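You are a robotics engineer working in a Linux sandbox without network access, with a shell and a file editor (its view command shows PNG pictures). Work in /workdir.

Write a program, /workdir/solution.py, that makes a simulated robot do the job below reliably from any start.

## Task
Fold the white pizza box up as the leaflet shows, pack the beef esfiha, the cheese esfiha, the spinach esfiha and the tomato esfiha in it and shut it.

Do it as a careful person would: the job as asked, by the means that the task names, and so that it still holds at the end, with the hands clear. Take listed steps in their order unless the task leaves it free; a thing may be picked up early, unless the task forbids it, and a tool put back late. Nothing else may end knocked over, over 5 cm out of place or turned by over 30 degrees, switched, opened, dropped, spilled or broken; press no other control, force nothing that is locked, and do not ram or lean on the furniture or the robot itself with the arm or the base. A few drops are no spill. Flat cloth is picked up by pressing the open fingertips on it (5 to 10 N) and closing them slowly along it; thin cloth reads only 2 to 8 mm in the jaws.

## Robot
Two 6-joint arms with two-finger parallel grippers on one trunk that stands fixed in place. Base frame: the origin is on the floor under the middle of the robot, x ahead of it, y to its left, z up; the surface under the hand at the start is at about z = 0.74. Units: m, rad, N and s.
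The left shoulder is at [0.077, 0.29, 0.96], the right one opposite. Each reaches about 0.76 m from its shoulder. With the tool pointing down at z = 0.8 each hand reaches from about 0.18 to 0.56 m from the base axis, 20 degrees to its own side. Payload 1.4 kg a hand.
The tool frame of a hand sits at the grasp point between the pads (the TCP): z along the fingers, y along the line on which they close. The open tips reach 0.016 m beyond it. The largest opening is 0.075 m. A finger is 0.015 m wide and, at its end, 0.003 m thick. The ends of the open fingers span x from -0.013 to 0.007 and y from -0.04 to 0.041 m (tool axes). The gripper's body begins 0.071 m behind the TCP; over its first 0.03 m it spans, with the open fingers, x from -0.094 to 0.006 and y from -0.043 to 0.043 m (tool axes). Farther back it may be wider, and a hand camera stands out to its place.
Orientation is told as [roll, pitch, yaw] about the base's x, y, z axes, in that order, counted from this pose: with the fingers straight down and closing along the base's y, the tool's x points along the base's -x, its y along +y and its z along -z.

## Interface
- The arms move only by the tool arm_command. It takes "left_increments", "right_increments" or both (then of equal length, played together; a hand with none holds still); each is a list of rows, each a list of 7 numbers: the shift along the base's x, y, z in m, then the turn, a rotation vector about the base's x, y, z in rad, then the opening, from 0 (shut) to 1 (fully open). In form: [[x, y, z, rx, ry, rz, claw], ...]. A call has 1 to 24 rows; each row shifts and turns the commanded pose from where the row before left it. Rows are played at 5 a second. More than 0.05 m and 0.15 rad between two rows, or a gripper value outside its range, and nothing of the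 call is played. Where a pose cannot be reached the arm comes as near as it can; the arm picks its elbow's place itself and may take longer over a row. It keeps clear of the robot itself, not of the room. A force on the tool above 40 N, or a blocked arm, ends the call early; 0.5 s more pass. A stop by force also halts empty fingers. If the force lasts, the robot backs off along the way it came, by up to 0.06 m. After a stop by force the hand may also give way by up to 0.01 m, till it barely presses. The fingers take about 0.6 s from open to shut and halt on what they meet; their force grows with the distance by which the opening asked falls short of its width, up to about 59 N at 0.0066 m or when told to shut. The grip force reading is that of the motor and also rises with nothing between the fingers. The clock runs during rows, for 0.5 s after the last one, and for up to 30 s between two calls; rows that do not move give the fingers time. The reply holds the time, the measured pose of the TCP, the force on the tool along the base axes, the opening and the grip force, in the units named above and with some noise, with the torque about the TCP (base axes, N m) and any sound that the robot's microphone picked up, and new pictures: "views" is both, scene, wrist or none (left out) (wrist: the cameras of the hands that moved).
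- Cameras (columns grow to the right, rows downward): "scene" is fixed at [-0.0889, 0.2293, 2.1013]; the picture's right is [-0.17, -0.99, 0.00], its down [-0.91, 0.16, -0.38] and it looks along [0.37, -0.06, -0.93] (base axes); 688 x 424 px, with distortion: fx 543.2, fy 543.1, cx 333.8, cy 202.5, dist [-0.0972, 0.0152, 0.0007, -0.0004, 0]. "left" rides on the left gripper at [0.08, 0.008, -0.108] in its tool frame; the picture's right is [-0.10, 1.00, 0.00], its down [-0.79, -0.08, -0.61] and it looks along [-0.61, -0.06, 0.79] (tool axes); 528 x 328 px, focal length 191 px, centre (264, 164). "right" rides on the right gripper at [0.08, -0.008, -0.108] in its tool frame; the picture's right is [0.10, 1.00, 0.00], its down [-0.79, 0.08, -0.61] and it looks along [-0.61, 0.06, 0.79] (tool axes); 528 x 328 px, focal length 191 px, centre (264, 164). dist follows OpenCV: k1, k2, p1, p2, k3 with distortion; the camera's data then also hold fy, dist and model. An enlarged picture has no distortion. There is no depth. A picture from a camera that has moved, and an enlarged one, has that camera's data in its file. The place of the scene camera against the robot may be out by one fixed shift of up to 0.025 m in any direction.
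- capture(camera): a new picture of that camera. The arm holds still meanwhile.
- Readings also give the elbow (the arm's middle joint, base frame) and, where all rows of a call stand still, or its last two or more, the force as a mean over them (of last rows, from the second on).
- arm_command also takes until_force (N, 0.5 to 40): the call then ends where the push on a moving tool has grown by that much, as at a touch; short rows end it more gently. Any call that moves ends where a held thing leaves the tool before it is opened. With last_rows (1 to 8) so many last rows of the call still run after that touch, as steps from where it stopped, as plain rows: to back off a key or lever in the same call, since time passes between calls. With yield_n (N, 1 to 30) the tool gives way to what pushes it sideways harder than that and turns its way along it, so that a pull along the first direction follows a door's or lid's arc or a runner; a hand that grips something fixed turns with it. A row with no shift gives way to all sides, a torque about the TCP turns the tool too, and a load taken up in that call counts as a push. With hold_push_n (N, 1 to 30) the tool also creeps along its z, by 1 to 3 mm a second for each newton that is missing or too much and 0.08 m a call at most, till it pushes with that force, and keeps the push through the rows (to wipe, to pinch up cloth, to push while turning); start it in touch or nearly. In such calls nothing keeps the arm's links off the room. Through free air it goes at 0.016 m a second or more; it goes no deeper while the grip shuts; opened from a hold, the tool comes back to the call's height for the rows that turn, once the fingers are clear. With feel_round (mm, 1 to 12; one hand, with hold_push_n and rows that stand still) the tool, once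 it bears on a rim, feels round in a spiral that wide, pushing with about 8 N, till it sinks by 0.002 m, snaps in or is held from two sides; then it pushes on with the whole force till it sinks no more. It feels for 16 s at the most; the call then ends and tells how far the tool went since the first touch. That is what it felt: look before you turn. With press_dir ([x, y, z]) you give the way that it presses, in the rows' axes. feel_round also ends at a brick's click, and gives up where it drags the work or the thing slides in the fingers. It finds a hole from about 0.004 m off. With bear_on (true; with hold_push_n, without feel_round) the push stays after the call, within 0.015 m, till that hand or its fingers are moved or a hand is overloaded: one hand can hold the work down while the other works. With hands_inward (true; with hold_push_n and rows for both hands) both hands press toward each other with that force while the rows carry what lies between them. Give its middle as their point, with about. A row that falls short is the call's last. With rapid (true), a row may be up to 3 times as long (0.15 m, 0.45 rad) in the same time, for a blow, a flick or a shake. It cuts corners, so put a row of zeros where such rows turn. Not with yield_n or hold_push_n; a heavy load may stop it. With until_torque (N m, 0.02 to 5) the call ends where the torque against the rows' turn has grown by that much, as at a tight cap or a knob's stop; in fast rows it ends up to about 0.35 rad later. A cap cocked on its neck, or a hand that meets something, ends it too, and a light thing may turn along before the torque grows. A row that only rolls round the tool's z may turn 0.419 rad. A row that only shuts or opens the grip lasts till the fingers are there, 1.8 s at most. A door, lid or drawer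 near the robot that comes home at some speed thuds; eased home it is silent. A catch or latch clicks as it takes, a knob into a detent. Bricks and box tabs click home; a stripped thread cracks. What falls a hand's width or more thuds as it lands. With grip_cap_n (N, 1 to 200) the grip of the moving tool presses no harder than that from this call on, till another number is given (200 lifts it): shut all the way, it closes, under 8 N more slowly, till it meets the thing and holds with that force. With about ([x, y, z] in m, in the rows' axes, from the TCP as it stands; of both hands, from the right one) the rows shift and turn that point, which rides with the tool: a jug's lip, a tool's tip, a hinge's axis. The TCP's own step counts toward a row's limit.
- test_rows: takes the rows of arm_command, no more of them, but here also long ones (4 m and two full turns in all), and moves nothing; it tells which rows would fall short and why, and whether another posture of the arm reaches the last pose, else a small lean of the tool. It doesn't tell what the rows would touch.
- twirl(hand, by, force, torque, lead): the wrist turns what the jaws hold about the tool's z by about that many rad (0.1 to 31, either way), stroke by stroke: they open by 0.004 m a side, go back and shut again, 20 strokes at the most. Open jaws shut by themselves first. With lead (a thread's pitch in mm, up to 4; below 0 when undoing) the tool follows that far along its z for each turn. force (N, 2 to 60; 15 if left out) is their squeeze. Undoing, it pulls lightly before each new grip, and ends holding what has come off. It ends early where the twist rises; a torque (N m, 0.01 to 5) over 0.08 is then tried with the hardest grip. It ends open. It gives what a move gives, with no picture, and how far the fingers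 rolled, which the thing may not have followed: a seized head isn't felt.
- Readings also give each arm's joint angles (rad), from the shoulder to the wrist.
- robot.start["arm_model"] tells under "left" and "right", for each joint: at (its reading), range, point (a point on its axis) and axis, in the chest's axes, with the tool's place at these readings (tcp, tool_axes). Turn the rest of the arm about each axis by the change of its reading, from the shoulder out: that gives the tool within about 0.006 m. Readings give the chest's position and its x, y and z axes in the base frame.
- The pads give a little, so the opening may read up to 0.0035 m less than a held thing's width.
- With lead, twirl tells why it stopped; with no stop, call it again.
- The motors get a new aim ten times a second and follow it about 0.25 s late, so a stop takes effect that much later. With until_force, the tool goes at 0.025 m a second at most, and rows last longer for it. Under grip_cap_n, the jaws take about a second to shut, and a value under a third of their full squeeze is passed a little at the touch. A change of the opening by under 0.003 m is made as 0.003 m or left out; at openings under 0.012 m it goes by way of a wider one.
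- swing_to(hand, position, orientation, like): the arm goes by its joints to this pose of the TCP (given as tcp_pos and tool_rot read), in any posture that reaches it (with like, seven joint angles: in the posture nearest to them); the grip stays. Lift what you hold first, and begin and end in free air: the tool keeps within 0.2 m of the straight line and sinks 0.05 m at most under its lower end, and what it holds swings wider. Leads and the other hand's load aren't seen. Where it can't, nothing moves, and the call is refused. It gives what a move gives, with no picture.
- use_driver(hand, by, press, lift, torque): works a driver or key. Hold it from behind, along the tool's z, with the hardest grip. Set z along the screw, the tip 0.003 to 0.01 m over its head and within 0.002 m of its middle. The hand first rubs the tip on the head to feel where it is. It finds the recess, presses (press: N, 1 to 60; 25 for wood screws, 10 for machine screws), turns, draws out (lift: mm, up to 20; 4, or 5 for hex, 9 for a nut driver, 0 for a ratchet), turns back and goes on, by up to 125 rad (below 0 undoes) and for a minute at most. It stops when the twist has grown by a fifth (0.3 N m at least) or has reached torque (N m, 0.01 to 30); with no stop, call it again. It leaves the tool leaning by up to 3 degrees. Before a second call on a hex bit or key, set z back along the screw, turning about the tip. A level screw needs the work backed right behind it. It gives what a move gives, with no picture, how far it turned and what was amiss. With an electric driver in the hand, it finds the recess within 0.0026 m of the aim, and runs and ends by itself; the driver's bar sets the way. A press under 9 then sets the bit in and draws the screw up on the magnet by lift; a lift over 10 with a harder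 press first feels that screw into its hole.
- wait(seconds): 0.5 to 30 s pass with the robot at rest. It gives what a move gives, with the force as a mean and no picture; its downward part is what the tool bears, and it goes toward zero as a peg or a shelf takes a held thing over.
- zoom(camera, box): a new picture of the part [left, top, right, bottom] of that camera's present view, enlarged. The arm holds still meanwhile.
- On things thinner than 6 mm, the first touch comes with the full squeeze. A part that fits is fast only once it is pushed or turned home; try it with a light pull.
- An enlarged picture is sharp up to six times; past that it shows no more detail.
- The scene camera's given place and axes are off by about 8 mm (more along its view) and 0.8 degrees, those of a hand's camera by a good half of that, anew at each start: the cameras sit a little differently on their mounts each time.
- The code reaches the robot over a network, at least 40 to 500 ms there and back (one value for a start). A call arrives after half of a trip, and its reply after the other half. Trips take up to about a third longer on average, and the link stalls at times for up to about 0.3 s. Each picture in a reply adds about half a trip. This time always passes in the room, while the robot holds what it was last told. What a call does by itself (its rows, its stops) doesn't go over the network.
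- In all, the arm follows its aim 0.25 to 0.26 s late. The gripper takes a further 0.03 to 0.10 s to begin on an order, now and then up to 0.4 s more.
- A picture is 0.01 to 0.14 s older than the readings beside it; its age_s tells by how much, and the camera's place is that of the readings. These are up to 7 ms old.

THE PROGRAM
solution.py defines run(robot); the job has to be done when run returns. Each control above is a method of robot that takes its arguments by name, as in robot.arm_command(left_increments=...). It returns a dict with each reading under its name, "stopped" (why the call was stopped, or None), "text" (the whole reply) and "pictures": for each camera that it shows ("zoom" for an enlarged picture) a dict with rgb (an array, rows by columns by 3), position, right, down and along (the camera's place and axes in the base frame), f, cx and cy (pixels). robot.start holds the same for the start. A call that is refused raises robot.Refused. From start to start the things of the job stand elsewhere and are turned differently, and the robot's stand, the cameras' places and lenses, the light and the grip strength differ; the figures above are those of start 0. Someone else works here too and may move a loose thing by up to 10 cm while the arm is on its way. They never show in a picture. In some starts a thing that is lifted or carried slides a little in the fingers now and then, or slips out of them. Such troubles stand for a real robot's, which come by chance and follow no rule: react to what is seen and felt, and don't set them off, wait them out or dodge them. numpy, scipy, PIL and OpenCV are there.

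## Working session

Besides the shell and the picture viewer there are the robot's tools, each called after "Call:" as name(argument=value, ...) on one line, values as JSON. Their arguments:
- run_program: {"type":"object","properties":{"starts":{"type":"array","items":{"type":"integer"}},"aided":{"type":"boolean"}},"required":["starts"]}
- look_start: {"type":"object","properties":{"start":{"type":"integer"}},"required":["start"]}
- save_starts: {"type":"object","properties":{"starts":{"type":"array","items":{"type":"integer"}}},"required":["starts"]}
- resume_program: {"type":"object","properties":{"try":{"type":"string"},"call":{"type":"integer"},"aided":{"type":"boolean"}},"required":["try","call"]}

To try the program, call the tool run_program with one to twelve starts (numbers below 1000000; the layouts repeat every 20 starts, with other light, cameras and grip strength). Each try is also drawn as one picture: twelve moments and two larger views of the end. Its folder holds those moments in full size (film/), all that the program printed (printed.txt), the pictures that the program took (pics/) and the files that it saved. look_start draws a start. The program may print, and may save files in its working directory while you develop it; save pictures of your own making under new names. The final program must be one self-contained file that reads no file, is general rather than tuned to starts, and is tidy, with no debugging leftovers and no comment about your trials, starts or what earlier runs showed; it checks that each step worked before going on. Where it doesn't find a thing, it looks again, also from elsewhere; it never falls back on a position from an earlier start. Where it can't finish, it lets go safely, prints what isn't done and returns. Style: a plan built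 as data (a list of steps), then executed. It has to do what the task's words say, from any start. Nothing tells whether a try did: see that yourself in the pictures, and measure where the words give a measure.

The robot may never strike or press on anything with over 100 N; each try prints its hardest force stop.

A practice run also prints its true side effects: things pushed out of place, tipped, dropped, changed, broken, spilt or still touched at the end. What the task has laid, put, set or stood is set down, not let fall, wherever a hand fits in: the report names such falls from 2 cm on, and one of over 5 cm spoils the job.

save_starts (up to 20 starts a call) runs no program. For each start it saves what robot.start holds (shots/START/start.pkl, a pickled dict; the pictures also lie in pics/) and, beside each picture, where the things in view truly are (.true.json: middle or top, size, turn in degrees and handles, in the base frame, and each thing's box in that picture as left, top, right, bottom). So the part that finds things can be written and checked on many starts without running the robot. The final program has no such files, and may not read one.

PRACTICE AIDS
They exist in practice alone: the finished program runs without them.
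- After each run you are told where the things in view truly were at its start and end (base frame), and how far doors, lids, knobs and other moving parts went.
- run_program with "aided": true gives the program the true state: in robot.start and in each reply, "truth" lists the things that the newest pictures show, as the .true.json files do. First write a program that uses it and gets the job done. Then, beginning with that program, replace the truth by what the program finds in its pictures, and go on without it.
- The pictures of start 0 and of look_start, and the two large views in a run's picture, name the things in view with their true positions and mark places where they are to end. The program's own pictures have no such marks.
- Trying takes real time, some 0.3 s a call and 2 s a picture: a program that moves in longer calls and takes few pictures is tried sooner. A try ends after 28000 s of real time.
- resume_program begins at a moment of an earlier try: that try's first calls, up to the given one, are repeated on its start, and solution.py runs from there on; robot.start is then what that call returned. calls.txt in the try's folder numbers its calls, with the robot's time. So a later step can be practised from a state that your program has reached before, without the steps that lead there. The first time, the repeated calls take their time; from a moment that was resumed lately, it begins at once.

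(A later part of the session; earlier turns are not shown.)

```bash
cd /workdir/dev && wc -l *.py | tail -70 | awk '$1>60' ; cat job.py
```

```text
    91 devrig.py
   349 job.py
   257 job_rock.py
   130 kin.py
    69 mot.py
   154 rig.py
    95 space.py
    67 t26.py
   237 vis.py
   168 world.py
  2701 total
from rig import *

CREASE = .34
FLAT = pose(p=UP * CARD / 2)
INSIDE = (-.055, -.025, 0, .025, .055)


def lowest_tip(R):
    """The corner of the fingertip that comes down first."""
    return TIP + np.clip(-R[..., 2, :1] * .05, -.006, .006) * vec(1, 0, 0)


def edgewise(heading, flip):
    """A hand that lies in the flat card's plane, pointing this way, with a finger on either face."""
    return spin(UP, heading) @ np.c_[(0, 1, 0), UP, (1, 0, 0)] @ spin(UP, 180 * flip)


def free_edge(name, states):
    """In each state, in the box's axes: the middle of a panel's free edge, the way out to it and the way in which it folds."""
    _, hinge, axis, outline = PANELS[name]
    out = np.cross(UP, axis)
    T = np.array([panel_poses(FLAT, state)[name] for state in states])
    reach = ((outline - hinge[:2]) @ out[:2]).max() - (.003 if name == 'inner' else 0)
    return apply(T, hinge + out * reach), T[:, :3, :3] @ out, T[:, :3, 2]


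class Grasp:
    """Ways to set a hand across a hinge of the flat card: a place along it, either way round, tilted across it and along it."""

    def __init__(self, name, along, flip, wedge, lean):
        self.name, self.along, self.flip, self.wedge, self.lean = name, *(np.asarray(a)[..., None] for a in (along, flip, wedge, lean))
        self.axis = PANELS[name][2]
        self.out = np.cross(UP, self.axis)

    def attitude(self, wedge, lean=None):
        return spin(self.axis, -wedge) @ spin(self.out, self.lean if lean is None else lean) @ np.c_[-self.axis, self.out, -UP] @ spin(UP, 180 * self.flip)

    def finger(self, outward):
        """The point of a fingertip that lies this far outward from the middle of the jaws."""
        return lowest_tip(self.attitude(self.wedge)) + ((1 - 2 * self.flip) * outward)[..., None] * vec(0, 1, 0)

    def pushing(self, states, depth, outward=WIDE / 2, wedge=None):
        """Poses in which a fingertip, so deep past the panel's edge, holds it in these states: the outer finger's pad, or the inner one's back."""
        wedge = self.wedge if wedge is None else wedge
        edge, radial, normal = free_edge(self.name, states)
        angle = np.degrees(np.arctan2(radial[:, 2], radial @ self.out) + 1) % 360 - np.degrees(1)
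        face = spin(self.axis, np.maximum(angle, 90 - wedge + 11 * (outward <= 0))) @ self.out
        tips = edge - normal * CARD / 2 - np.asarray(depth)[..., None] * face + self.along[..., None] * self.axis
        return placed(self.attitude(wedge), self.finger(outward), tips)

    def level(self):
        return Grasp(self.name, *(a[..., 0] for a in (self.along, self.flip, self.wedge, 0 * self.lean)))


class Hands(Rig):
    """What the hands can do with the card."""

    def holds(self, h, us, vs, cloud):
        """The ways in which a hand can press on the card, with their cost."""
        spots = grid(us, vs)
        at = apply(self.world.base, np.c_[spots, np.full(len(spots), CARD / 2)])
        to = at.mean(0) - self.world.chain[h].points[0]
        heading = np.degrees(np.arctan2(to[1], to[0]))
        g = grid(np.arange(-105, 106, 35), (0, 12, 24, 34, 42, 50), (-75, -50, -25, 0, 25, 50, 75))
        g = g[(g[:, 1] > 0) | (g[:, 2] == 0)]
        R = down(heading + g[:, 0], g[:, 1], heading + g[:, 2])
        T = placed(R, lowest_tip(R), at[:, None]).reshape(-1, 4, 4)
        cost = ((g[:, 1] / 70) ** 2 + .1 * (((spots - spots.mean(0)) / (np.ptp(spots, axis=0) / 2)) ** 2).sum(1, keepdims=True)).ravel()
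        S = self.stance(h, T, 0)
        cost += squeeze(S.reach, .015) + squeeze(S.body, .012)
        keep = np.argsort(cost)[:1500]
        S = self.stance(h, T[keep], 0)
        return S, cost[keep] + squeeze(S.gap_to_things(cloud), .012)

    def pair(self, h, paths, cost, grip, us, vs, states, push=NONE):
        """Picks one of a working hand's paths, and a pose for the other hand to hold the card down meanwhile, in line with the push."""
        S = self.stance(h, paths, grip)
        cost = cost + squeeze(S.reach.min(1), .012) + squeeze(S.body.min(1), .01)
        holds, hold_cost = self.holds(other(h), us, vs, self.cloud(*states))
        best = np.inf, 0, 0
        for i in np.argsort(cost)[:40]:
            if cost[i] + hold_cost.min() < best[0]:
                total = cost[i] + hold_cost + squeeze(holds.gap_to_arm(self.stance(h, paths[i], grip)), .02)
                total += np.cross(apply(holds.T, TIP) - apply(paths[i, 0], TIP), self.world.base[:3, :3] @ push)[:, 2] ** 2
                best = min(best, (total.min(), i, total.argmin()))
        return best[0], best[1], holds.T[best[2]]

    def softness(self, h, T, point=TIP):
        """How far a point of the hand gives way upward for each newton: in the motors, and in the links beyond them."""
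        ch = self.world.chain[h]
        lever = ch.jacobian(ch.solve(T)[0], apply(T, point))[2] ** 2
        return (lever / STIFFNESS).sum(), lever @ FLEX

    def feel(self, h, T, point, level=TABLE):
        """Lowers a point of the hand onto a level surface to learn how high the hand truly is."""
        give, flex = self.softness(h, T, point)
        T = moved(T, UP * (level + .003 - apply(T, point)[2]))
        for depth in np.arange(0, .014 + 8 * give, max(4 * give, .001)):
            self.go(h, T, force=-UP * depth / give)
            at = apply(self.world.tool(h), point)
            force = (at[2] - level - .003 + depth) / give
            if force > 4 and force + self.last[h + '_force'][2] > 12:
                self.trace('felt', h, point, vec(depth * 1000, force, (at[2] + force * flex - level) * 1000))
                self.world.touched(h, at, at[2] + force * flex - level)
                return
        raise Trouble('the table is not where it was seen')

    def begin(self, h, T, grip, hold, force):
        """Brings a hand to where it starts its work, and has the other one press the card down."""
        self.travel(**{other(h): (moved(hold, UP * .015), 0), h: (T, grip)})
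        self.hold(other(h), hold, force)
        self.see(h)

    def hold(self, h, T, force):
        self.feel(h, T, lowest_tip(T[:3, :3]), TABLE + CARD)
        self.play({h: [(T, None, -UP * force * share) for share in (.2, .4, .6, .8, .9, 1)]})

    def local(self, h):
        """The true pose of a tool in the box's axes."""
        return inv(self.in_world(np.eye(4))) @ self.tool(h)

    def let_go(self, h):
        T, push = self.goal[h], self.push[h]
        self.play({h: [(T, None, push * share) for share in (.6, .3, 0)] + [(moved(T, UP * .015), None, NONE)]})

    def work(self, h, poses, forces=NONE, grips=None, **kw):
        """Takes a hand through poses and forces given in the box's axes, while the holding hand leans against it."""
        poses = self.in_world(poses.reshape(-1, 4, 4))
        forces = np.broadcast_to(forces, (len(poses), np.shape(forces)[-1]))
        forces = (forces.reshape(-1, 3) @ self.world.base[:3, :3].T).reshape(forces.shape)
        paths = {h: list(zip(poses, np.broadcast_to(grips, len(poses)), forces))}
        held = self.push[other(h)][2]
        if held < -1:
            paths[other(h)] = [(self.goal[other(h)], None, UP * held - f[:3] * (.6, .6, 0)) for f in forces]
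        self.play(paths, **kw)

    def prise(self, h, grasp, states, push, lever):
        """Lifts a flat panel: one corner of a fingertip raises its cut edge a little by friction, and the other corner is rolled under it."""
        edge, radial, normal = free_edge(grasp.name, states)
        edge, side = edge - normal * CARD / 2 + grasp.along * grasp.axis, np.sign(grasp.lean)
        corner = TIP + (1 - 2 * grasp.flip) * vec(side[0] * .006, WIDE / 2, 0)
        lifts = np.maximum(CREASE / lever - push * radial[:, 2], 0)

        def poses(at, lean, yaw):
            return placed(spin(UP, side * yaw) @ grasp.attitude(grasp.wedge, side * lean), corner, at)

        def where():
            return apply(self.local(h), corner)
        outside, full = poses(edge[0] + grasp.out * .007, 0, 8)[0], abs(grasp.lean[0])
        self.work(h, moved(outside, UP * .008))
        self.feel(h, self.in_world(outside), corner + (1 - 2 * grasp.flip) * vec(0, .003, 0))
        self.work(h, moved(outside, np.outer((0, 3, 7, 7, 7, 7, 7, 7), -grasp.out / 1000)), np.outer((0, 0, 0, .2, .4, .6, .8, 1), -grasp.out * push) - UP)
        self.trace('in', h, corner, '')
        legs = [(edge[0] + UP * z, [0], [8], lifts[0] * share) for z, share in ((.003, .2), (.0045, .3), (.005, .3))]
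        legs += [(edge[0] + UP * .005, full * vec(.3, .65, 1, 1, 1), [8, 8, 8, 2, -4], lifts[0] * .3)]
        legs += [(at, [full], [-4], lift) for at, lift in zip(edge[1:], lifts[1:])]
        lag = 0
        for at, lean, yaw, lift in legs:
            self.work(h, poses(at + UP * lag, vec(*lean), vec(*yaw)), UP * lift - grasp.out * push)
            miss = where() - at
            self.trace('prise', h, corner, np.round(miss * 1000, 1))
            lag = np.clip(lag - .8 * miss[2], -.006, .015)
            if miss @ grasp.out < -.02:
                self.work(h, poses(at + UP * .03, full, 0))
                raise Trouble('the edge slipped off the finger')

    def trace(self, *a):
        pass


class Job(Hands):
    def raise_side(self, name):
        s, W = np.sign(PANELS[name][1][0]), self.world
        g = grid((-.05, -.025, 0, .025, .05), (0, 1), (5, 10, 15), (-15, 15))
        angles = np.r_[12:151:6]
        states = [{name: a} for a in angles]
        depth = np.interp(angles, (12, 45), (.005, .012))
        ways = Grasp(name, *g.T)
        paths = self.in_world(np.concatenate([ways.level().pushing([{}], 0), ways.pushing(states[::5] + states[-1:], .008)], 1))
        cost = .3 * (g[:, 0] / .1) ** 2 + ((g[:, 2] - 12) / 20) ** 2
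        plans = [(*self.pair(h, paths, cost, WIDE, -s * vec(0, .02, .04), (-.06, -.03, 0, .03, .06), states[12::5], ways.out * 13), h) for h in HANDS]
        cost, i, hold, h = min(plans, key=lambda plan: plan[0])
        self.trace('plan', None, None, (h, [round(float(p[0]), 2) for p in plans], g[i] * (1000, 1, 1, 1), apply(inv(W.base) @ hold, TIP)[:2] * 1000))
        grasp = Grasp(name, *g[i])
        self.begin(h, moved(paths[i, 0], W.base[:3, :3] @ grasp.out * .008 + UP * .035), WIDE, hold, 26)
        self.prise(h, grasp, [{name: a} for a in (0, 11, 17, 24, 31, 37)], 13, .048)
        self.work(h, moved(self.local(h), np.outer((0, 0, 0, .012), grasp.out)), np.outer((.6, .3, 0, 0), -grasp.out * 13))
        _, radial, normal = free_edge(name, states)
        poses = grasp.pushing(states, depth)
        forces = normal * np.interp(angles, (12, 30, 130, 150), (0, 7, 7, 11))[:, None] - radial * np.interp(angles, (12, 20, 60), (0, 4, 0))[:, None]
        self.work(h, moved(poses[0], grasp.out * .01 - UP * .002))
        self.work(h, poses, forces)
        self.trace('over', h, grasp.finger(WIDE / 2)[0], '')
        self.call('wait', seconds=8)
        self.trace('waited', h, grasp.finger(WIDE / 2)[0], '')
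        self.work(h, poses[:8:-1], forces[:8:-1] * np.linspace(1, 0, len(poses) - 9)[:, None])
        self.work(h, moved(poses[9], UP * .035))
        self.let_go(other(h))
        W.doubt(.002, .5, **{name: (86, 6), 'fear' + name[-1]: (-15, 12), 'bear' + name[-1]: (-15, 12)})
        self.see(h)

    def twist(self, name, tip, heading, leans, firsts, lasts, us, vs, ends={}):
        """Pinches a panel and twists it about its hinge, while the folds that carry it go to their ends."""
        W, (parent, hinge, axis, _) = self.world, PANELS[name]

        def poses(ways, shares, ends=ends):
            flip, lean, first, last = ways.T
            carrier = np.array([panel_poses(FLAT, {**W.angles, **{k: W.angles[k] + (a - W.angles[k]) * t for k, a in ends.items()}})[parent] for t in shares])
            turn = turn_about(hinge, axis, np.radians(first[:, None] + np.outer(last - first, shares)))
            return carrier @ turn @ placed(edgewise(heading + lean, flip), TIP, vec(*tip, 0))[:, None]
        g, shares = grid((0, 1), leans, firsts, lasts), np.linspace(0, 1, 7)
        paths = self.in_world(poses(g, shares))
        paths = np.concatenate([paths[:, [0, 4]] @ pose(p=-UP * .05), paths], 1)
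        cost = (g[:, 1] / 50) ** 2 + ((g[:, 2] - firsts[0]) / 40) ** 2 + (lasts[0] - g[:, 3]) / 20
        cost += squeeze(self.stance('left', self.in_world(poses(g, shares, {})), .003).gap_to_things(self.cloud(leave=[name]), .045).min(1), .003)
        plans = [(*self.pair(h, paths, cost, .003, us, vs, [{name: lasts[0]}]), h) for h in HANDS]
        cost, i, hold, h = min(plans, key=lambda plan: plan[0])
        self.trace('plan', None, None, (h, [round(float(p[0]), 2) for p in plans], g[i], apply(inv(W.base) @ hold, TIP)[:2] * 1000))
        path = poses(g[i:i + 1], np.linspace(0, 1, 15))[0]
        swing = apply(panel_poses(FLAT, W.angles)[name], vec(*tip, 0)) - apply(path[0], TIP)
        over, grip = moved(path[0], swing / 2), .034 + np.linalg.norm(swing)
        self.begin(h, self.in_world(over @ pose(p=-UP * .05)), grip, hold, 18)
        self.work(h, np.array([over, path[0], path[0], path[0]]), grips=(grip, .012, 0, 0))
        self.trace('pinched', h, TIP, self.last[h + '_opening'] * 1000)
        self.work(h, path)
        self.trace('twisted', h, TIP, '')
        self.call('wait', seconds=2)
        self.work(h, path[:7:-1])
        self.work(h, path[8], grips=.025)
        self.work(h, path[8] @ pose(p=-UP * .05))
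        self.let_go(other(h))
        W.doubt(.003, .7, **{name: (g[i, 3] * .56, 10), **{k: (None, 4) for k in lineage(parent)}})
        self.see(h)

    def fold_ear(self, name):
        s, end = np.sign(PANELS[name][1][:2])
        self.twist(name, (s * .118, end * .128), 90 + s * 90, (-24, -12, 0, 12, 24), (-10, 5, 20), (146, 135), (-.06, 0, .06), (-.175, -.125, -.06, 0, .06))

    def crease_wing(self, name):
        s = np.sign(PANELS[name][1][0])
        self.twist(name, (s * .113, .288), -90, -s * vec(-10, 0, 15, 30, 45, 55), (0, 15), (125, 112), INSIDE, INSIDE)

    def crease_flap(self):
        self.twist('flap', (0, .343), -90, (-45, -30, -15, 0, 15, 30, 45), (0,), (125, 115), INSIDE, INSIDE, {'back': 15})

    def squeeze_wing(self, name):
        """Pushes a wing past square with the side of one finger, the other behind the lid, and squeezes the two together."""
        W, h, s = self.world, 'left', np.sign(PANELS[name][1][0])
        # the fingers' place outward of the hinge, opening, gap behind the lid (mm), push (N)
        table = vec((42, 38, 7, 0), (20, 38, 7, 0), (6, 38, 7, 3), (-8, 35, 5, 5), (-20, 28, 2, 4), (-32, 22, 0, 2), (-36, 19, 0, 0), (-36, 19, 0, 0))
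        lid, grips = panel_poses(FLAT, W.angles)['lid'], table[:, 1] / 1000
        tips = np.c_[s * (.087 + table[:, 0] / 1000), np.full(len(table), .286), grips / 2 - CARD / 2 - table[:, 2] / 1000]
        g = vec(*[(s > 0, lean) for lean in (-10, 0, 15, 30)], *[(s < 0, lean) for lean in (40, 50)])
        paths = lid @ placed(edgewise(-90 - s * g[:, 1], g[:, 0])[:, None], TIP, tips)
        lift = lid[:3, 1] * .06
        cost, i, hold = self.pair(h, self.in_world(np.concatenate([moved(paths[:, [0, -1]], lift), paths], 1)), (g[:, 1] / 70) ** 2, .04,
                                  INSIDE, INSIDE, [], vec(5, 0, 0))
        self.trace('plan', None, None, (cost, g[i], apply(inv(W.base) @ hold, TIP)[:2] * 1000))
        self.begin(h, self.in_world(moved(paths[i, 0], lift)), grips[0], hold, 26)
        for k in range(len(table)):
            self.work(h, paths[i, k], vec(-s * table[k, 3], 0, 0), grips[k])
            self.trace('squeeze', h, TIP, (np.round((self.local(h) - paths[i, k])[:3, 3] * 1000), self.last[h + '_opening'], self.last[h + '_finger_force']))
        self.call('wait', seconds=2)
        self.work(h, np.array([moved(paths[i, -1], lid[:3, 2] * .014)] * 3), grips=.06)
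        self.work(h, moved(paths[i, -1], lid[:3, 2] * .014 + lift))
        self.let_go(other(h))
        W.doubt(.003, .7, **{name: (92, 6), 'back': (None, 4), 'lid': (None, 4)})
        self.see(h)

    def raise_lid(self):
        """Prises up the end of the lid and takes it up until the back wall stands."""
        W, h = self.world, 'left'
        # back, lid, flap, tilt of the hand (degrees), depth (mm), push on the face and toward the box (N)
        rise = vec((1, .5, 0, 25, 4, .5, 5), (1.5, 1, 0, 42, 7, .5, 4), (3, 2.5, 0, 42, 18, 1, 3), (8, 7, 1, 42, 22, 1.5, 0), (20, 10, 1, 42, 22, 1.5, 0),
                   (35, 9, 1, 42, 22, 1.5, 0), (50, 9, 1, 40, 22, 1.5, 0), (65, 9, 1, 38, 22, 1.5, 0), (80, 9, 1, 35, 22, 1.5, 0), (90, 15, 2, 35, 22, 2, 0),
                   (90, 30, 2, 35, 22, 2, 0))
        states = [dict(zip(('back', 'lid', 'flap'), row)) for row in rise]
        g = grid((-.04, 0, .04), (0, 1), (5, 10, 15), (-15, 15))
        ways = Grasp('flap', *g.T)
        paths = self.in_world(np.concatenate([ways.level().pushing([{}], 0), ways.pushing(states, rise[:, 4] / 1000, wedge=rise[:, 3])], 1))
        cost, i, hold = self.pair(h, paths, .3 * (g[:, 0] / .1) ** 2 + ((g[:, 2] - 12) / 20) ** 2, WIDE, INSIDE, INSIDE, states[-3:], ways.out * 6)
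        self.trace('plan', None, None, (cost, g[i] * (1000, 1, 1, 1), apply(inv(W.base) @ hold, TIP)[:2] * 1000))
        grasp = Grasp('flap', *g[i])
        self.begin(h, moved(paths[i, 0], W.base[:3, :3] @ grasp.out * .008 + UP * .035), WIDE, hold, 22)
        self.prise(h, grasp, [{}], 8, .27)
        poses = grasp.pushing(states, rise[:, 4] / 1000, wedge=rise[:, 3])
        forces = free_edge('flap', states)[2] * rise[:, 5:6] - np.outer(rise[:, 6], grasp.out)
        for k in range(len(poses)):
            self.work(h, poses[k], forces[k])
            self.trace('rise', h, TIP, np.round((self.local(h) - poses[k])[1:3, 3] * 1000))
        self.work(h, np.r_[poses[:4:-1], moved(poses[5], vec((0, .03, 0), (0, .09, .04)))])
        self.let_go(other(h))
        W.doubt(.002, .5, back=(44, 5), lid=(9, 6), flap=(0, 3))
        self.see(h)

    def roll_front(self):
        """Raises the front wall and rolls its end over the ears with one finger, then pinches the double wall till its tabs take."""
        W, h = self.world, 'right'
        # front, top, inner, tilt of the hand (degrees), depth or opening (mm), push on the face and toward the box (N)
        rise = vec((3, 2, 1, 25, 4, 1, 7), (4, 3, 2, 42, 7, 1, 6), (8, 6, 5, 42, 18, 1.5, 5), (14, 8, 7, 42, 20, 3.5, 1), (25, 8, 7, 42, 20, 3.5, 0),
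                   (40, 7, 6, 40, 20, 3, 0), (55, 5, 5, 35, 20, 3, 0), (70, 5, 5, 28, 20, 3, 0), (90, 6, 6, 20, 18, 4, 0))
        roll = vec((40, 0, 0, 30, 52, 0, 0), (65, 3, 3, 30, 52, 2, 0), (90, 6, 6, 28, 52, 4, 0), (91, 20, 10, 26, 52, 7, 0), (91, 40, 8, 24, 54, 6, 0),
                   (91, 60, 8, 22, 56, 6, 0), (91, 80, 8, 20, 56, 6, 0), (90, 90, 15, 16, 52, 7, 0), (90, 90, 30, 10, 44, 7, 0), (90, 90, 45, 4, 36, 6, 0),
                   (90, 90, 60, 0, 27, 4, 0), (90, 90, 75, 0, 18, 2, 0), (90, 90, 90, 0, 10, 0, 0))

        def states(table):
            return [dict(zip(('front', 'top', 'inner'), row)) for row in table]

        def forces(table):
            return free_edge('inner', states(table))[2] * table[:, 5:6] + np.outer(table[:, 6], (0, 1, 0))

        def rising(grasp):
            return grasp.pushing(states(rise), rise[:, 4] / 1000, wedge=rise[:, 3])

        def rolling(flip, lean):
            return Grasp('inner', 0 * flip, flip, 0 * flip, lean).pushing(states(roll), .012, -roll[:, 4] / 2000 - .002 * (roll[:, 3] > 12), roll[:, 3])
        g = grid((-.02, 0, .02), (0, 1), (5, 10, 15), (-15, 15), (-20, -10, 0, 10, 20))
        ways = Grasp('inner', *g.T[:4])
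        paths = self.in_world(np.concatenate([ways.level().pushing([{}], 0), rising(ways)[:, [1, 5, 8]], rolling(g[:, 1], g[:, 4])[:, ::2]], 1))
        cost = .3 * (g[:, 0] / .1) ** 2 + ((g[:, 2] - 12) / 20) ** 2 + (g[:, 4] / 40) ** 2
        cost, i, hold = self.pair(h, paths, cost, .05, (-.05, -.025, 0, .025, .05), (0, .02, .04, .06), states(roll)[2::4], ways.out * 10)
        self.trace('plan', None, None, (cost, g[i] * (1000, 1, 1, 1, 1), apply(inv(W.base) @ hold, TIP)[:2] * 1000))
        grasp = Grasp('inner', *g[i, :4])
        self.begin(h, moved(paths[i, 0], W.base[:3, :3] @ grasp.out * .008 + UP * .035), WIDE, hold, 26)
        self.prise(h, grasp, [{}], 10, .1)
        poses = rising(grasp)
        for k in range(len(poses)):
            self.work(h, poses[k], forces(rise)[k])
            self.trace('rise', h, TIP, np.round((self.local(h) - poses[k])[1:3, 3] * 1000))
        self.work(h, np.r_[poses[:4:-1], moved(poses[5], vec((0, -.02, 0), (0, -.09, 0)))])
        poses = rolling(g[i, 1], g[i, 4])
        self.work(h, moved(poses[0], grasp.out * .05), grips=roll[0, 4] / 1000)
        for k in range(len(poses)):
            self.work(h, poses[k], forces(roll)[k], roll[k, 4] / 1000)
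            self.trace('roll', h, TIP, (np.round((self.local(h) - poses[k])[1:3, 3] * 1000), self.last[h + '_opening'], self.last[h + '_finger_force']))
        self.heard.clear()
        self.work(h, np.array([poses[-1]] * 6), grips=0)
        for cap in (40, 24, 17, 13, 10, 8):
            self.work(h, np.array([poses[-1]] * 3), -UP * (10 if cap > 30 else 20), grip_cap_n=cap)
            self.trace('down', h, TIP, (cap, self.last[h + '_opening'] * 1000, self.last[h + '_finger_force']))
        self.work(h, poses[-1])
        self.work(h, poses[-1], grips=.03, grip_cap_n=200)
        self.work(h, moved(poses[-1], UP * .06))
        self.let_go(other(h))
        W.doubt(.002, .5, front=(90, 5), top=(90, 5), inner=(90, 5), fearN=(90, 2), fearF=(90, 2), sideN=(90, 2), sideF=(90, 2))
        self.see(h)

    def see(self, *cameras):
        return self.look(*cameras)
```

```bash
cd /workdir/dev && cat rig.py space.py
```

```text
from space import *
import re

STIFFNESS = vec(165, 305, 280, 15.5, 14, 10)
FLEX = vec(.06, .06, .06, .5, .5, .5) * DEG
NONE = vec(0, 0, 0)
PARK = {'left': pose(down(20), [.27, .45, .98]), 'right': pose(down(-20), [.27, -.42, .96])}


class Trouble(Exception):
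    pass


class Rig:
    """Moves the hands to true poses and keeps the world model up to date."""

    def __init__(self, robot):
        self.robot, self.last = robot, robot.start
        self.world = World(robot.start)
        self.aim = {h: read_pose(robot.start, h) for h in HANDS}
        self.goal = {h: self.aim[h].copy() for h in HANDS}
        self.grip = dict.fromkeys(HANDS, WIDE)
        self.push = dict.fromkeys(HANDS, vec(0, 0, 0))
        self.things = np.zeros((0, 3))
        self.heard = []

    def call(self, name, **kw):
        reply = getattr(self.robot, name)(**kw)
        if 'left_tcp_pos' in reply:
            self.last = reply
            self.world.note(reply)
        self.heard += re.findall(r'click', ' '.join(re.findall(r'heard:.*', reply['text'])))
        return reply

    def rebase(self, h):
        self.aim[h], self.goal[h], self.push[h] = self.world.read[h].copy(), self.world.tool(h), vec(0, 0, 0)

    def command(self, h, T, force):
        """The pose to ask for so that the soft arm truly gets to T and there presses with its fingertips."""
        ch = self.world.chain[h]
        true = ch.solve(T)[0]
        give = ch.jacobian(true, apply(T, TIP))[:len(force)].T @ force / STIFFNESS
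        return T @ inv(ch.forward(true)) @ ch.forward(self.world.command_for(h, true) + give)

    def play(self, paths, step=.03, turn=.12, carrying=False, **kw):
        """paths: hand -> list of (true pose, opening or None, force), played together."""
        rows, leg_of = {h: [] for h in paths}, []
        for k, points in enumerate(zip(*paths.values())):
            legs = {}
            for h, (T, grip, force) in zip(paths, points):
                aim, grip = self.command(h, T, vec(*force)), self.grip[h] if grip is None else grip
                legs[h] = aim[:3, 3] - self.aim[h][:3, 3], rotvec(aim[:3, :3] @ self.aim[h][:3, :3].T), self.grip[h], grip
                self.aim[h], self.goal[h], self.grip[h], self.push[h] = aim, T, grip, vec(*force)
            n = int(max(max(np.linalg.norm(s) / step, np.linalg.norm(r) / turn) for s, r, _, _ in legs.values())) + 1
            leg_of += [k] * n
            for h, (s, r, g0, g1) in legs.items():
                rows[h] += [[*(s / n).tolist(), *(r / n).tolist(), float(np.clip((g0 + (g1 - g0) * (i + 1) / n) / WIDE, 0, 1))] for i in range(n)]
        for i in range(0, len(leg_of), 24):
            reply = self.call('arm_command', **{h + '_increments': r[i:i + 24] for h, r in rows.items()}, **kw)
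            if reply['stopped'] or 'out of reach' in reply['text']:
                why = reply['stopped'] or 'a pose is out of reach'
                at = re.search(r'row (\d+)', why)
                at = min(i + (int(at[1]) - 1 if at else 23), len(leg_of) - 1)
                for h in rows:
                    self.rebase(h)
                    self.grip[h] = rows[h][at][6] * WIDE
                if carrying or 'left the tool' not in why:
                    raise Trouble(why)
                return self.play({h: path[leg_of[at]:] for h, path in paths.items()}, step, turn, **kw)

    def go(self, h, T, grip=None, force=NONE, **kw):
        self.play({h: [(T, grip, force)]}, **kw)

    def tool(self, h):
        """The true pose of a tool, with the bending of the links under its load."""
        ch, T = self.world.chain[h], self.world.tool(h)
        J = ch.jacobian(ch.solve(T)[0], apply(T, TIP))
        bend = -J @ (FLEX * (J[:len(self.push[h])].T @ self.push[h]))
        return placed(rot(bend[3:]) @ T[:3, :3], TIP, apply(T, TIP) + bend[:3])

    def stance(self, h, T=None, grip=None):
        return Stance(self.world, h, self.goal[h] if T is None else T, self.grip[h] if grip is None else grip)

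    def cloud(self, *states, leave=()):
        """What stands up from the table: the card as it is and in these other states, and the other things."""
        W = self.world
        pts = np.vstack([card_cloud(W.base, {**W.angles, **state}, leave) for state in ({},) + states] + [self.things])
        return cKDTree(pts[pts[:, 2] > TABLE + 2 * CARD])

    def route(self, h, start, T, grip, arm):
        """Poses that lead from start to T (up, over by the joints, down) past the other arm, or None."""
        ch, cloud = self.world.chain[h], self.cloud()
        ends = []
        for end in (start, T):
            home = unit((ch.points[0] - end[:3, 3]) * (1, 1, 0))
            steps = [(0, 0)] + [(up, back) for up in (.03, .065, .11, .17, .25) for back in (0, .3, .7)]
            shifts = np.array([up * (UP + back * home) for up, back in steps])
            S = Stance(self.world, h, moved(end, shifts), grip)
            room = np.minimum(S.own, S.gap_to_arm(arm))
            if end is T and room[0] < -.006:
                return None
            free = room > min(room[0], .003) - .003
            free[0] = S.gap_to_things(cloud, tips=-1)[0] > .02
            ends.append([(S.T[i], S.q[i], np.linalg.norm(shifts[i]) + steps[i][1] * .1, room[i]) for i in np.flatnonzero(free)])
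        park = ch.solve(PARK[h])[0]
        ways = [(ca + cb + .3 * len(via), [qa] + via + [qb], min(ra, rb)) for _, qa, ca, ra in ends[0] for _, qb, cb, rb in ends[1] for via in ([], [park])]
        best = np.inf, None
        for cost, stops, room in sorted(ways, key=lambda way: way[0])[:120]:
            if cost > best[0]:
                break
            q = np.vstack([np.linspace(p, r, int((np.abs(r - p) / (.07, .07, .1, .13, .13, .14)).max()) + 2)[1:] for p, r in zip(stops, stops[1:])])
            S = Stance(self.world, h, None, grip, np.r_[stops[:1], q])
            gap = min(S.body.min(), S.gap_to_arm(arm).min())
            if gap > min(room, .005) - .003:
                things = S.gap_to_things(cloud, tips=-1).min()
                cost += squeeze(max(gap, 0), .02) * .2 + squeeze(things, .02)
                if things > .003 and cost < best[0]:
                    best = cost, list(S.T) + [T]
        return best[1]

    def travel(self, **targets):
        """Takes hands to (pose, opening), one after the other, parking one or both in between where they would meet."""
        parks = [[]] + [[(h, (PARK[h], None)) for h in hands] for hands in (HANDS[:1], HANDS[1:], HANDS, HANDS[::-1])]
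        for moves in [park + list(targets.items())[::order] for park in parks for order in (1, -1)[:len(targets)]]:
            at, grips, paths = dict(self.goal), dict(self.grip), []
            for h, (T, grip) in moves:
                grip = grips[h] if grip is None else grip
                path = self.route(h, at[h], T, max(grips[h], grip), self.stance(other(h), at[other(h)], grips[other(h)]))
                if path is None or self.push[h].any():
                    break
                paths.append({h: [(p, grip if i else None, NONE) for i, p in enumerate(path)]})
                at[h], grips[h] = T, grip
            else:
                for path in paths:
                    self.play(path, step=.049, turn=.149)
                return
        raise Trouble('no clear way for the hands')

    def picture(self, camera):
        return self.world.view(camera, self.call('capture', camera=camera)['pictures'][camera])

    def look(self, *cameras, tries=1):
        self.call('wait', seconds=.5)
        fit = self.world.fit([self.picture(c) for c in cameras], tries)
        if fit.share > .5:
            self.world.accept(fit)
        return fit

    def in_world(self, T):
        """Poses given in the box's axes (z from the table) as poses in the base frame."""
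        return moved(self.world.base, -UP * CARD / 2) @ T

    def at(self, u, v, z, R, point=TIP):
        return self.in_world(placed(R, point, vec(u, v, z)))
from world import *

TIP = vec(0, 0, .016)
WIDE = .075
# Balls (link, x, y, z, radius in mm) that stand for an upright arm and its hand; those off the middle plane come in pairs.
BALLS = [(1, 0, 0, 0, 56), (1, 0, 0, 90, 42), (1, 0, 0, 180, 42), (2, -1, 0, 270, 71), (2, -51, 0, 351, 42), (2, -55, 0, 448, 35),
         (2, -59, 0, 509, 50), (3, -122, 0, 558, 34), (3, -125, 0, 592, 33), (3, -139, 15, 579, 19), (4, -64, 0, 573, 32), (4, -63, 0, 595, 33),
         (5, -42, 0, -95, 26), (5, -45, 32, -70, 20), (5, -90, 57, -59, 6), (5, 0, 57, -61, 8), (5, -95, 12, -82, 6), (5, 86, 0, -120, 16),
         (5, 41, 0, -114, 8), (6, -53, 23, -51, 7), (6, -20, 6, -30, 12), (6, -1, 3, 0, 10)]
BALLS = np.array([(j, x, s * y, z, r) for j, x, y, z, r in BALLS for s in ((1, -1) if y else (1,))]) / (1, 1000, 1000, 1000, 1000)
LINK, RADIUS = BALLS[:, 0].astype(int), BALLS[:, 4]
PLATFORM = vec(-.3, -.424, .798), vec(.139, .424, .85), .024


def other(h):
    return HANDS[h == 'left']


def hand_points(opening, step=.011):
    """Points on the skin of a hand, in tool coordinates."""
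    pts = []
    for part in hand_shapes(opening):
        for a, b, c in part[ConvexHull(part).simplices]:
            n = int(max(np.linalg.norm(e) for e in (a - b, b - c, c - a)) / step) + 1
            pts += [a + (b - a) * i / n + (c - a) * j / n for i in range(n + 1) for j in range(n + 1 - i)]
    pts = np.array(pts)
    return pts[np.unique(np.round(pts / step), axis=0, return_index=True)[1]]


def _card_points(step=.005):
    pts = {}
    for name, (_, _, _, outline) in PANELS.items():
        lo, hi = outline.min(0) + 1e-4, outline.max(0) - 1e-4
        flat = grid(*[np.linspace(a, b, int((b - a) / step) + 2) for a, b in zip(lo, hi)], [0])
        pts[name] = flat[inside(outline, flat)]
    return pts


CARD_POINTS = _card_points()


def card_cloud(base, angles, leave=()):
    poses = panel_poses(base, angles)
    return np.vstack([apply(poses[k], pts) for k, pts in CARD_POINTS.items() if k not in leave])


class Stance:
    """An arm at some true tool poses (or true joint angles): how much room it has there, in m."""

    def __init__(self, world, h, T=None, opening=0., q=None):
        ch = world.chain[h]
        q, spare = ch.solve(T) if q is None else (q, np.inf)
        told = world.command_for(h, q)
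        self.q, self.T, self.opening = q, ch.forward(q), opening
        limits = .1 * np.minimum(told - ch.range[:, 0], ch.range[:, 1] - told).min(-1)
        self.reach = np.minimum(np.minimum(spare, ch.solve(ch.forward(told))[1]), limits)
        F = ch.frames(np.stack([q, told]))
        links = [f @ inv(upright) @ pose(p=ch.stack[1]) for f, upright in zip(F, ch.upright[:5])] + [F[5] @ ch.tool] * 2
        balls = BALLS[:, 1:4] + np.outer((LINK == 6) * np.sign(BALLS[:, 2]), (0, opening / 2, 0))
        self.balls = np.concatenate([apply(link, balls[LINK == j]) for j, link in enumerate(links)], -2)
        wrist, r = self.balls[..., LINK > 2, :], RADIUS[LINK > 2]
        platform = np.linalg.norm(wrist - np.clip(wrist, *PLATFORM[:2]), axis=-1) - PLATFORM[2]
        shoulder = np.linalg.norm(wrist[..., None, :] - self.balls[..., None, :2, :], axis=-1) - RADIUS[:2]
        pedestal = np.linalg.norm(wrist - np.clip(wrist, ch.points[0] * (1, 1, 0) + UP * .87, ch.points[0] * (1, 1, 0) + UP), axis=-1) - .048
        self.body = (np.minimum(np.minimum(platform, pedestal), shoulder.min(-1)) - r).min((0, -1)) - .004
        self.own = np.minimum(self.reach, self.body)

    def gap_to_arm(self, arm):
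        """The least gap to the other arm, over all of that arm's poses."""
        gaps = []
        for mine, theirs in zip(self.balls, arm.balls):
            b = theirs.reshape(-1, 3)
            d = np.sqrt(np.maximum(dot(mine, mine)[..., None] + dot(b, b) - 2 * mine @ b.T, 0))
            gaps.append(((d - np.resize(RADIUS, len(b))).min(-1) - RADIUS).min(-1))
        return np.minimum(*gaps) - .005

    def gap_to_things(self, cloud, tips=.025, most=.03):
        """The least gap to a cloud of points and, but for the fingertips, to the table."""
        skin = hand_skin(round(self.opening, 3))
        pts = apply(self.T, skin)
        gap = (pts[..., skin[:, 2] < TIP[2] - tips, 2] - TABLE - CARD).min(-1)
        arm, r = self.balls[0][..., (LINK > 1) & (LINK < 5), :], RADIUS[(LINK > 1) & (LINK < 5)]
        gap = np.minimum(gap, (arm[..., 2] - r - TABLE).min(-1))
        if cloud.n:
            gap = np.minimum(gap, cloud.query(pts, distance_upper_bound=most)[0].min(-1) - .003)
            gap = np.minimum(gap, (cloud.query(arm, distance_upper_bound=.1)[0] - r).min(-1))
        return np.minimum(gap, most)


hand_skin = lru_cache(None)(hand_points)


def squeeze(gap, wanted):
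    """A cost that rises as a gap falls under what is wanted, steeply once it is gone."""
    return np.maximum(1 - gap / wanted, 0) ** 2 + np.maximum(-gap, 0) * 1000
```

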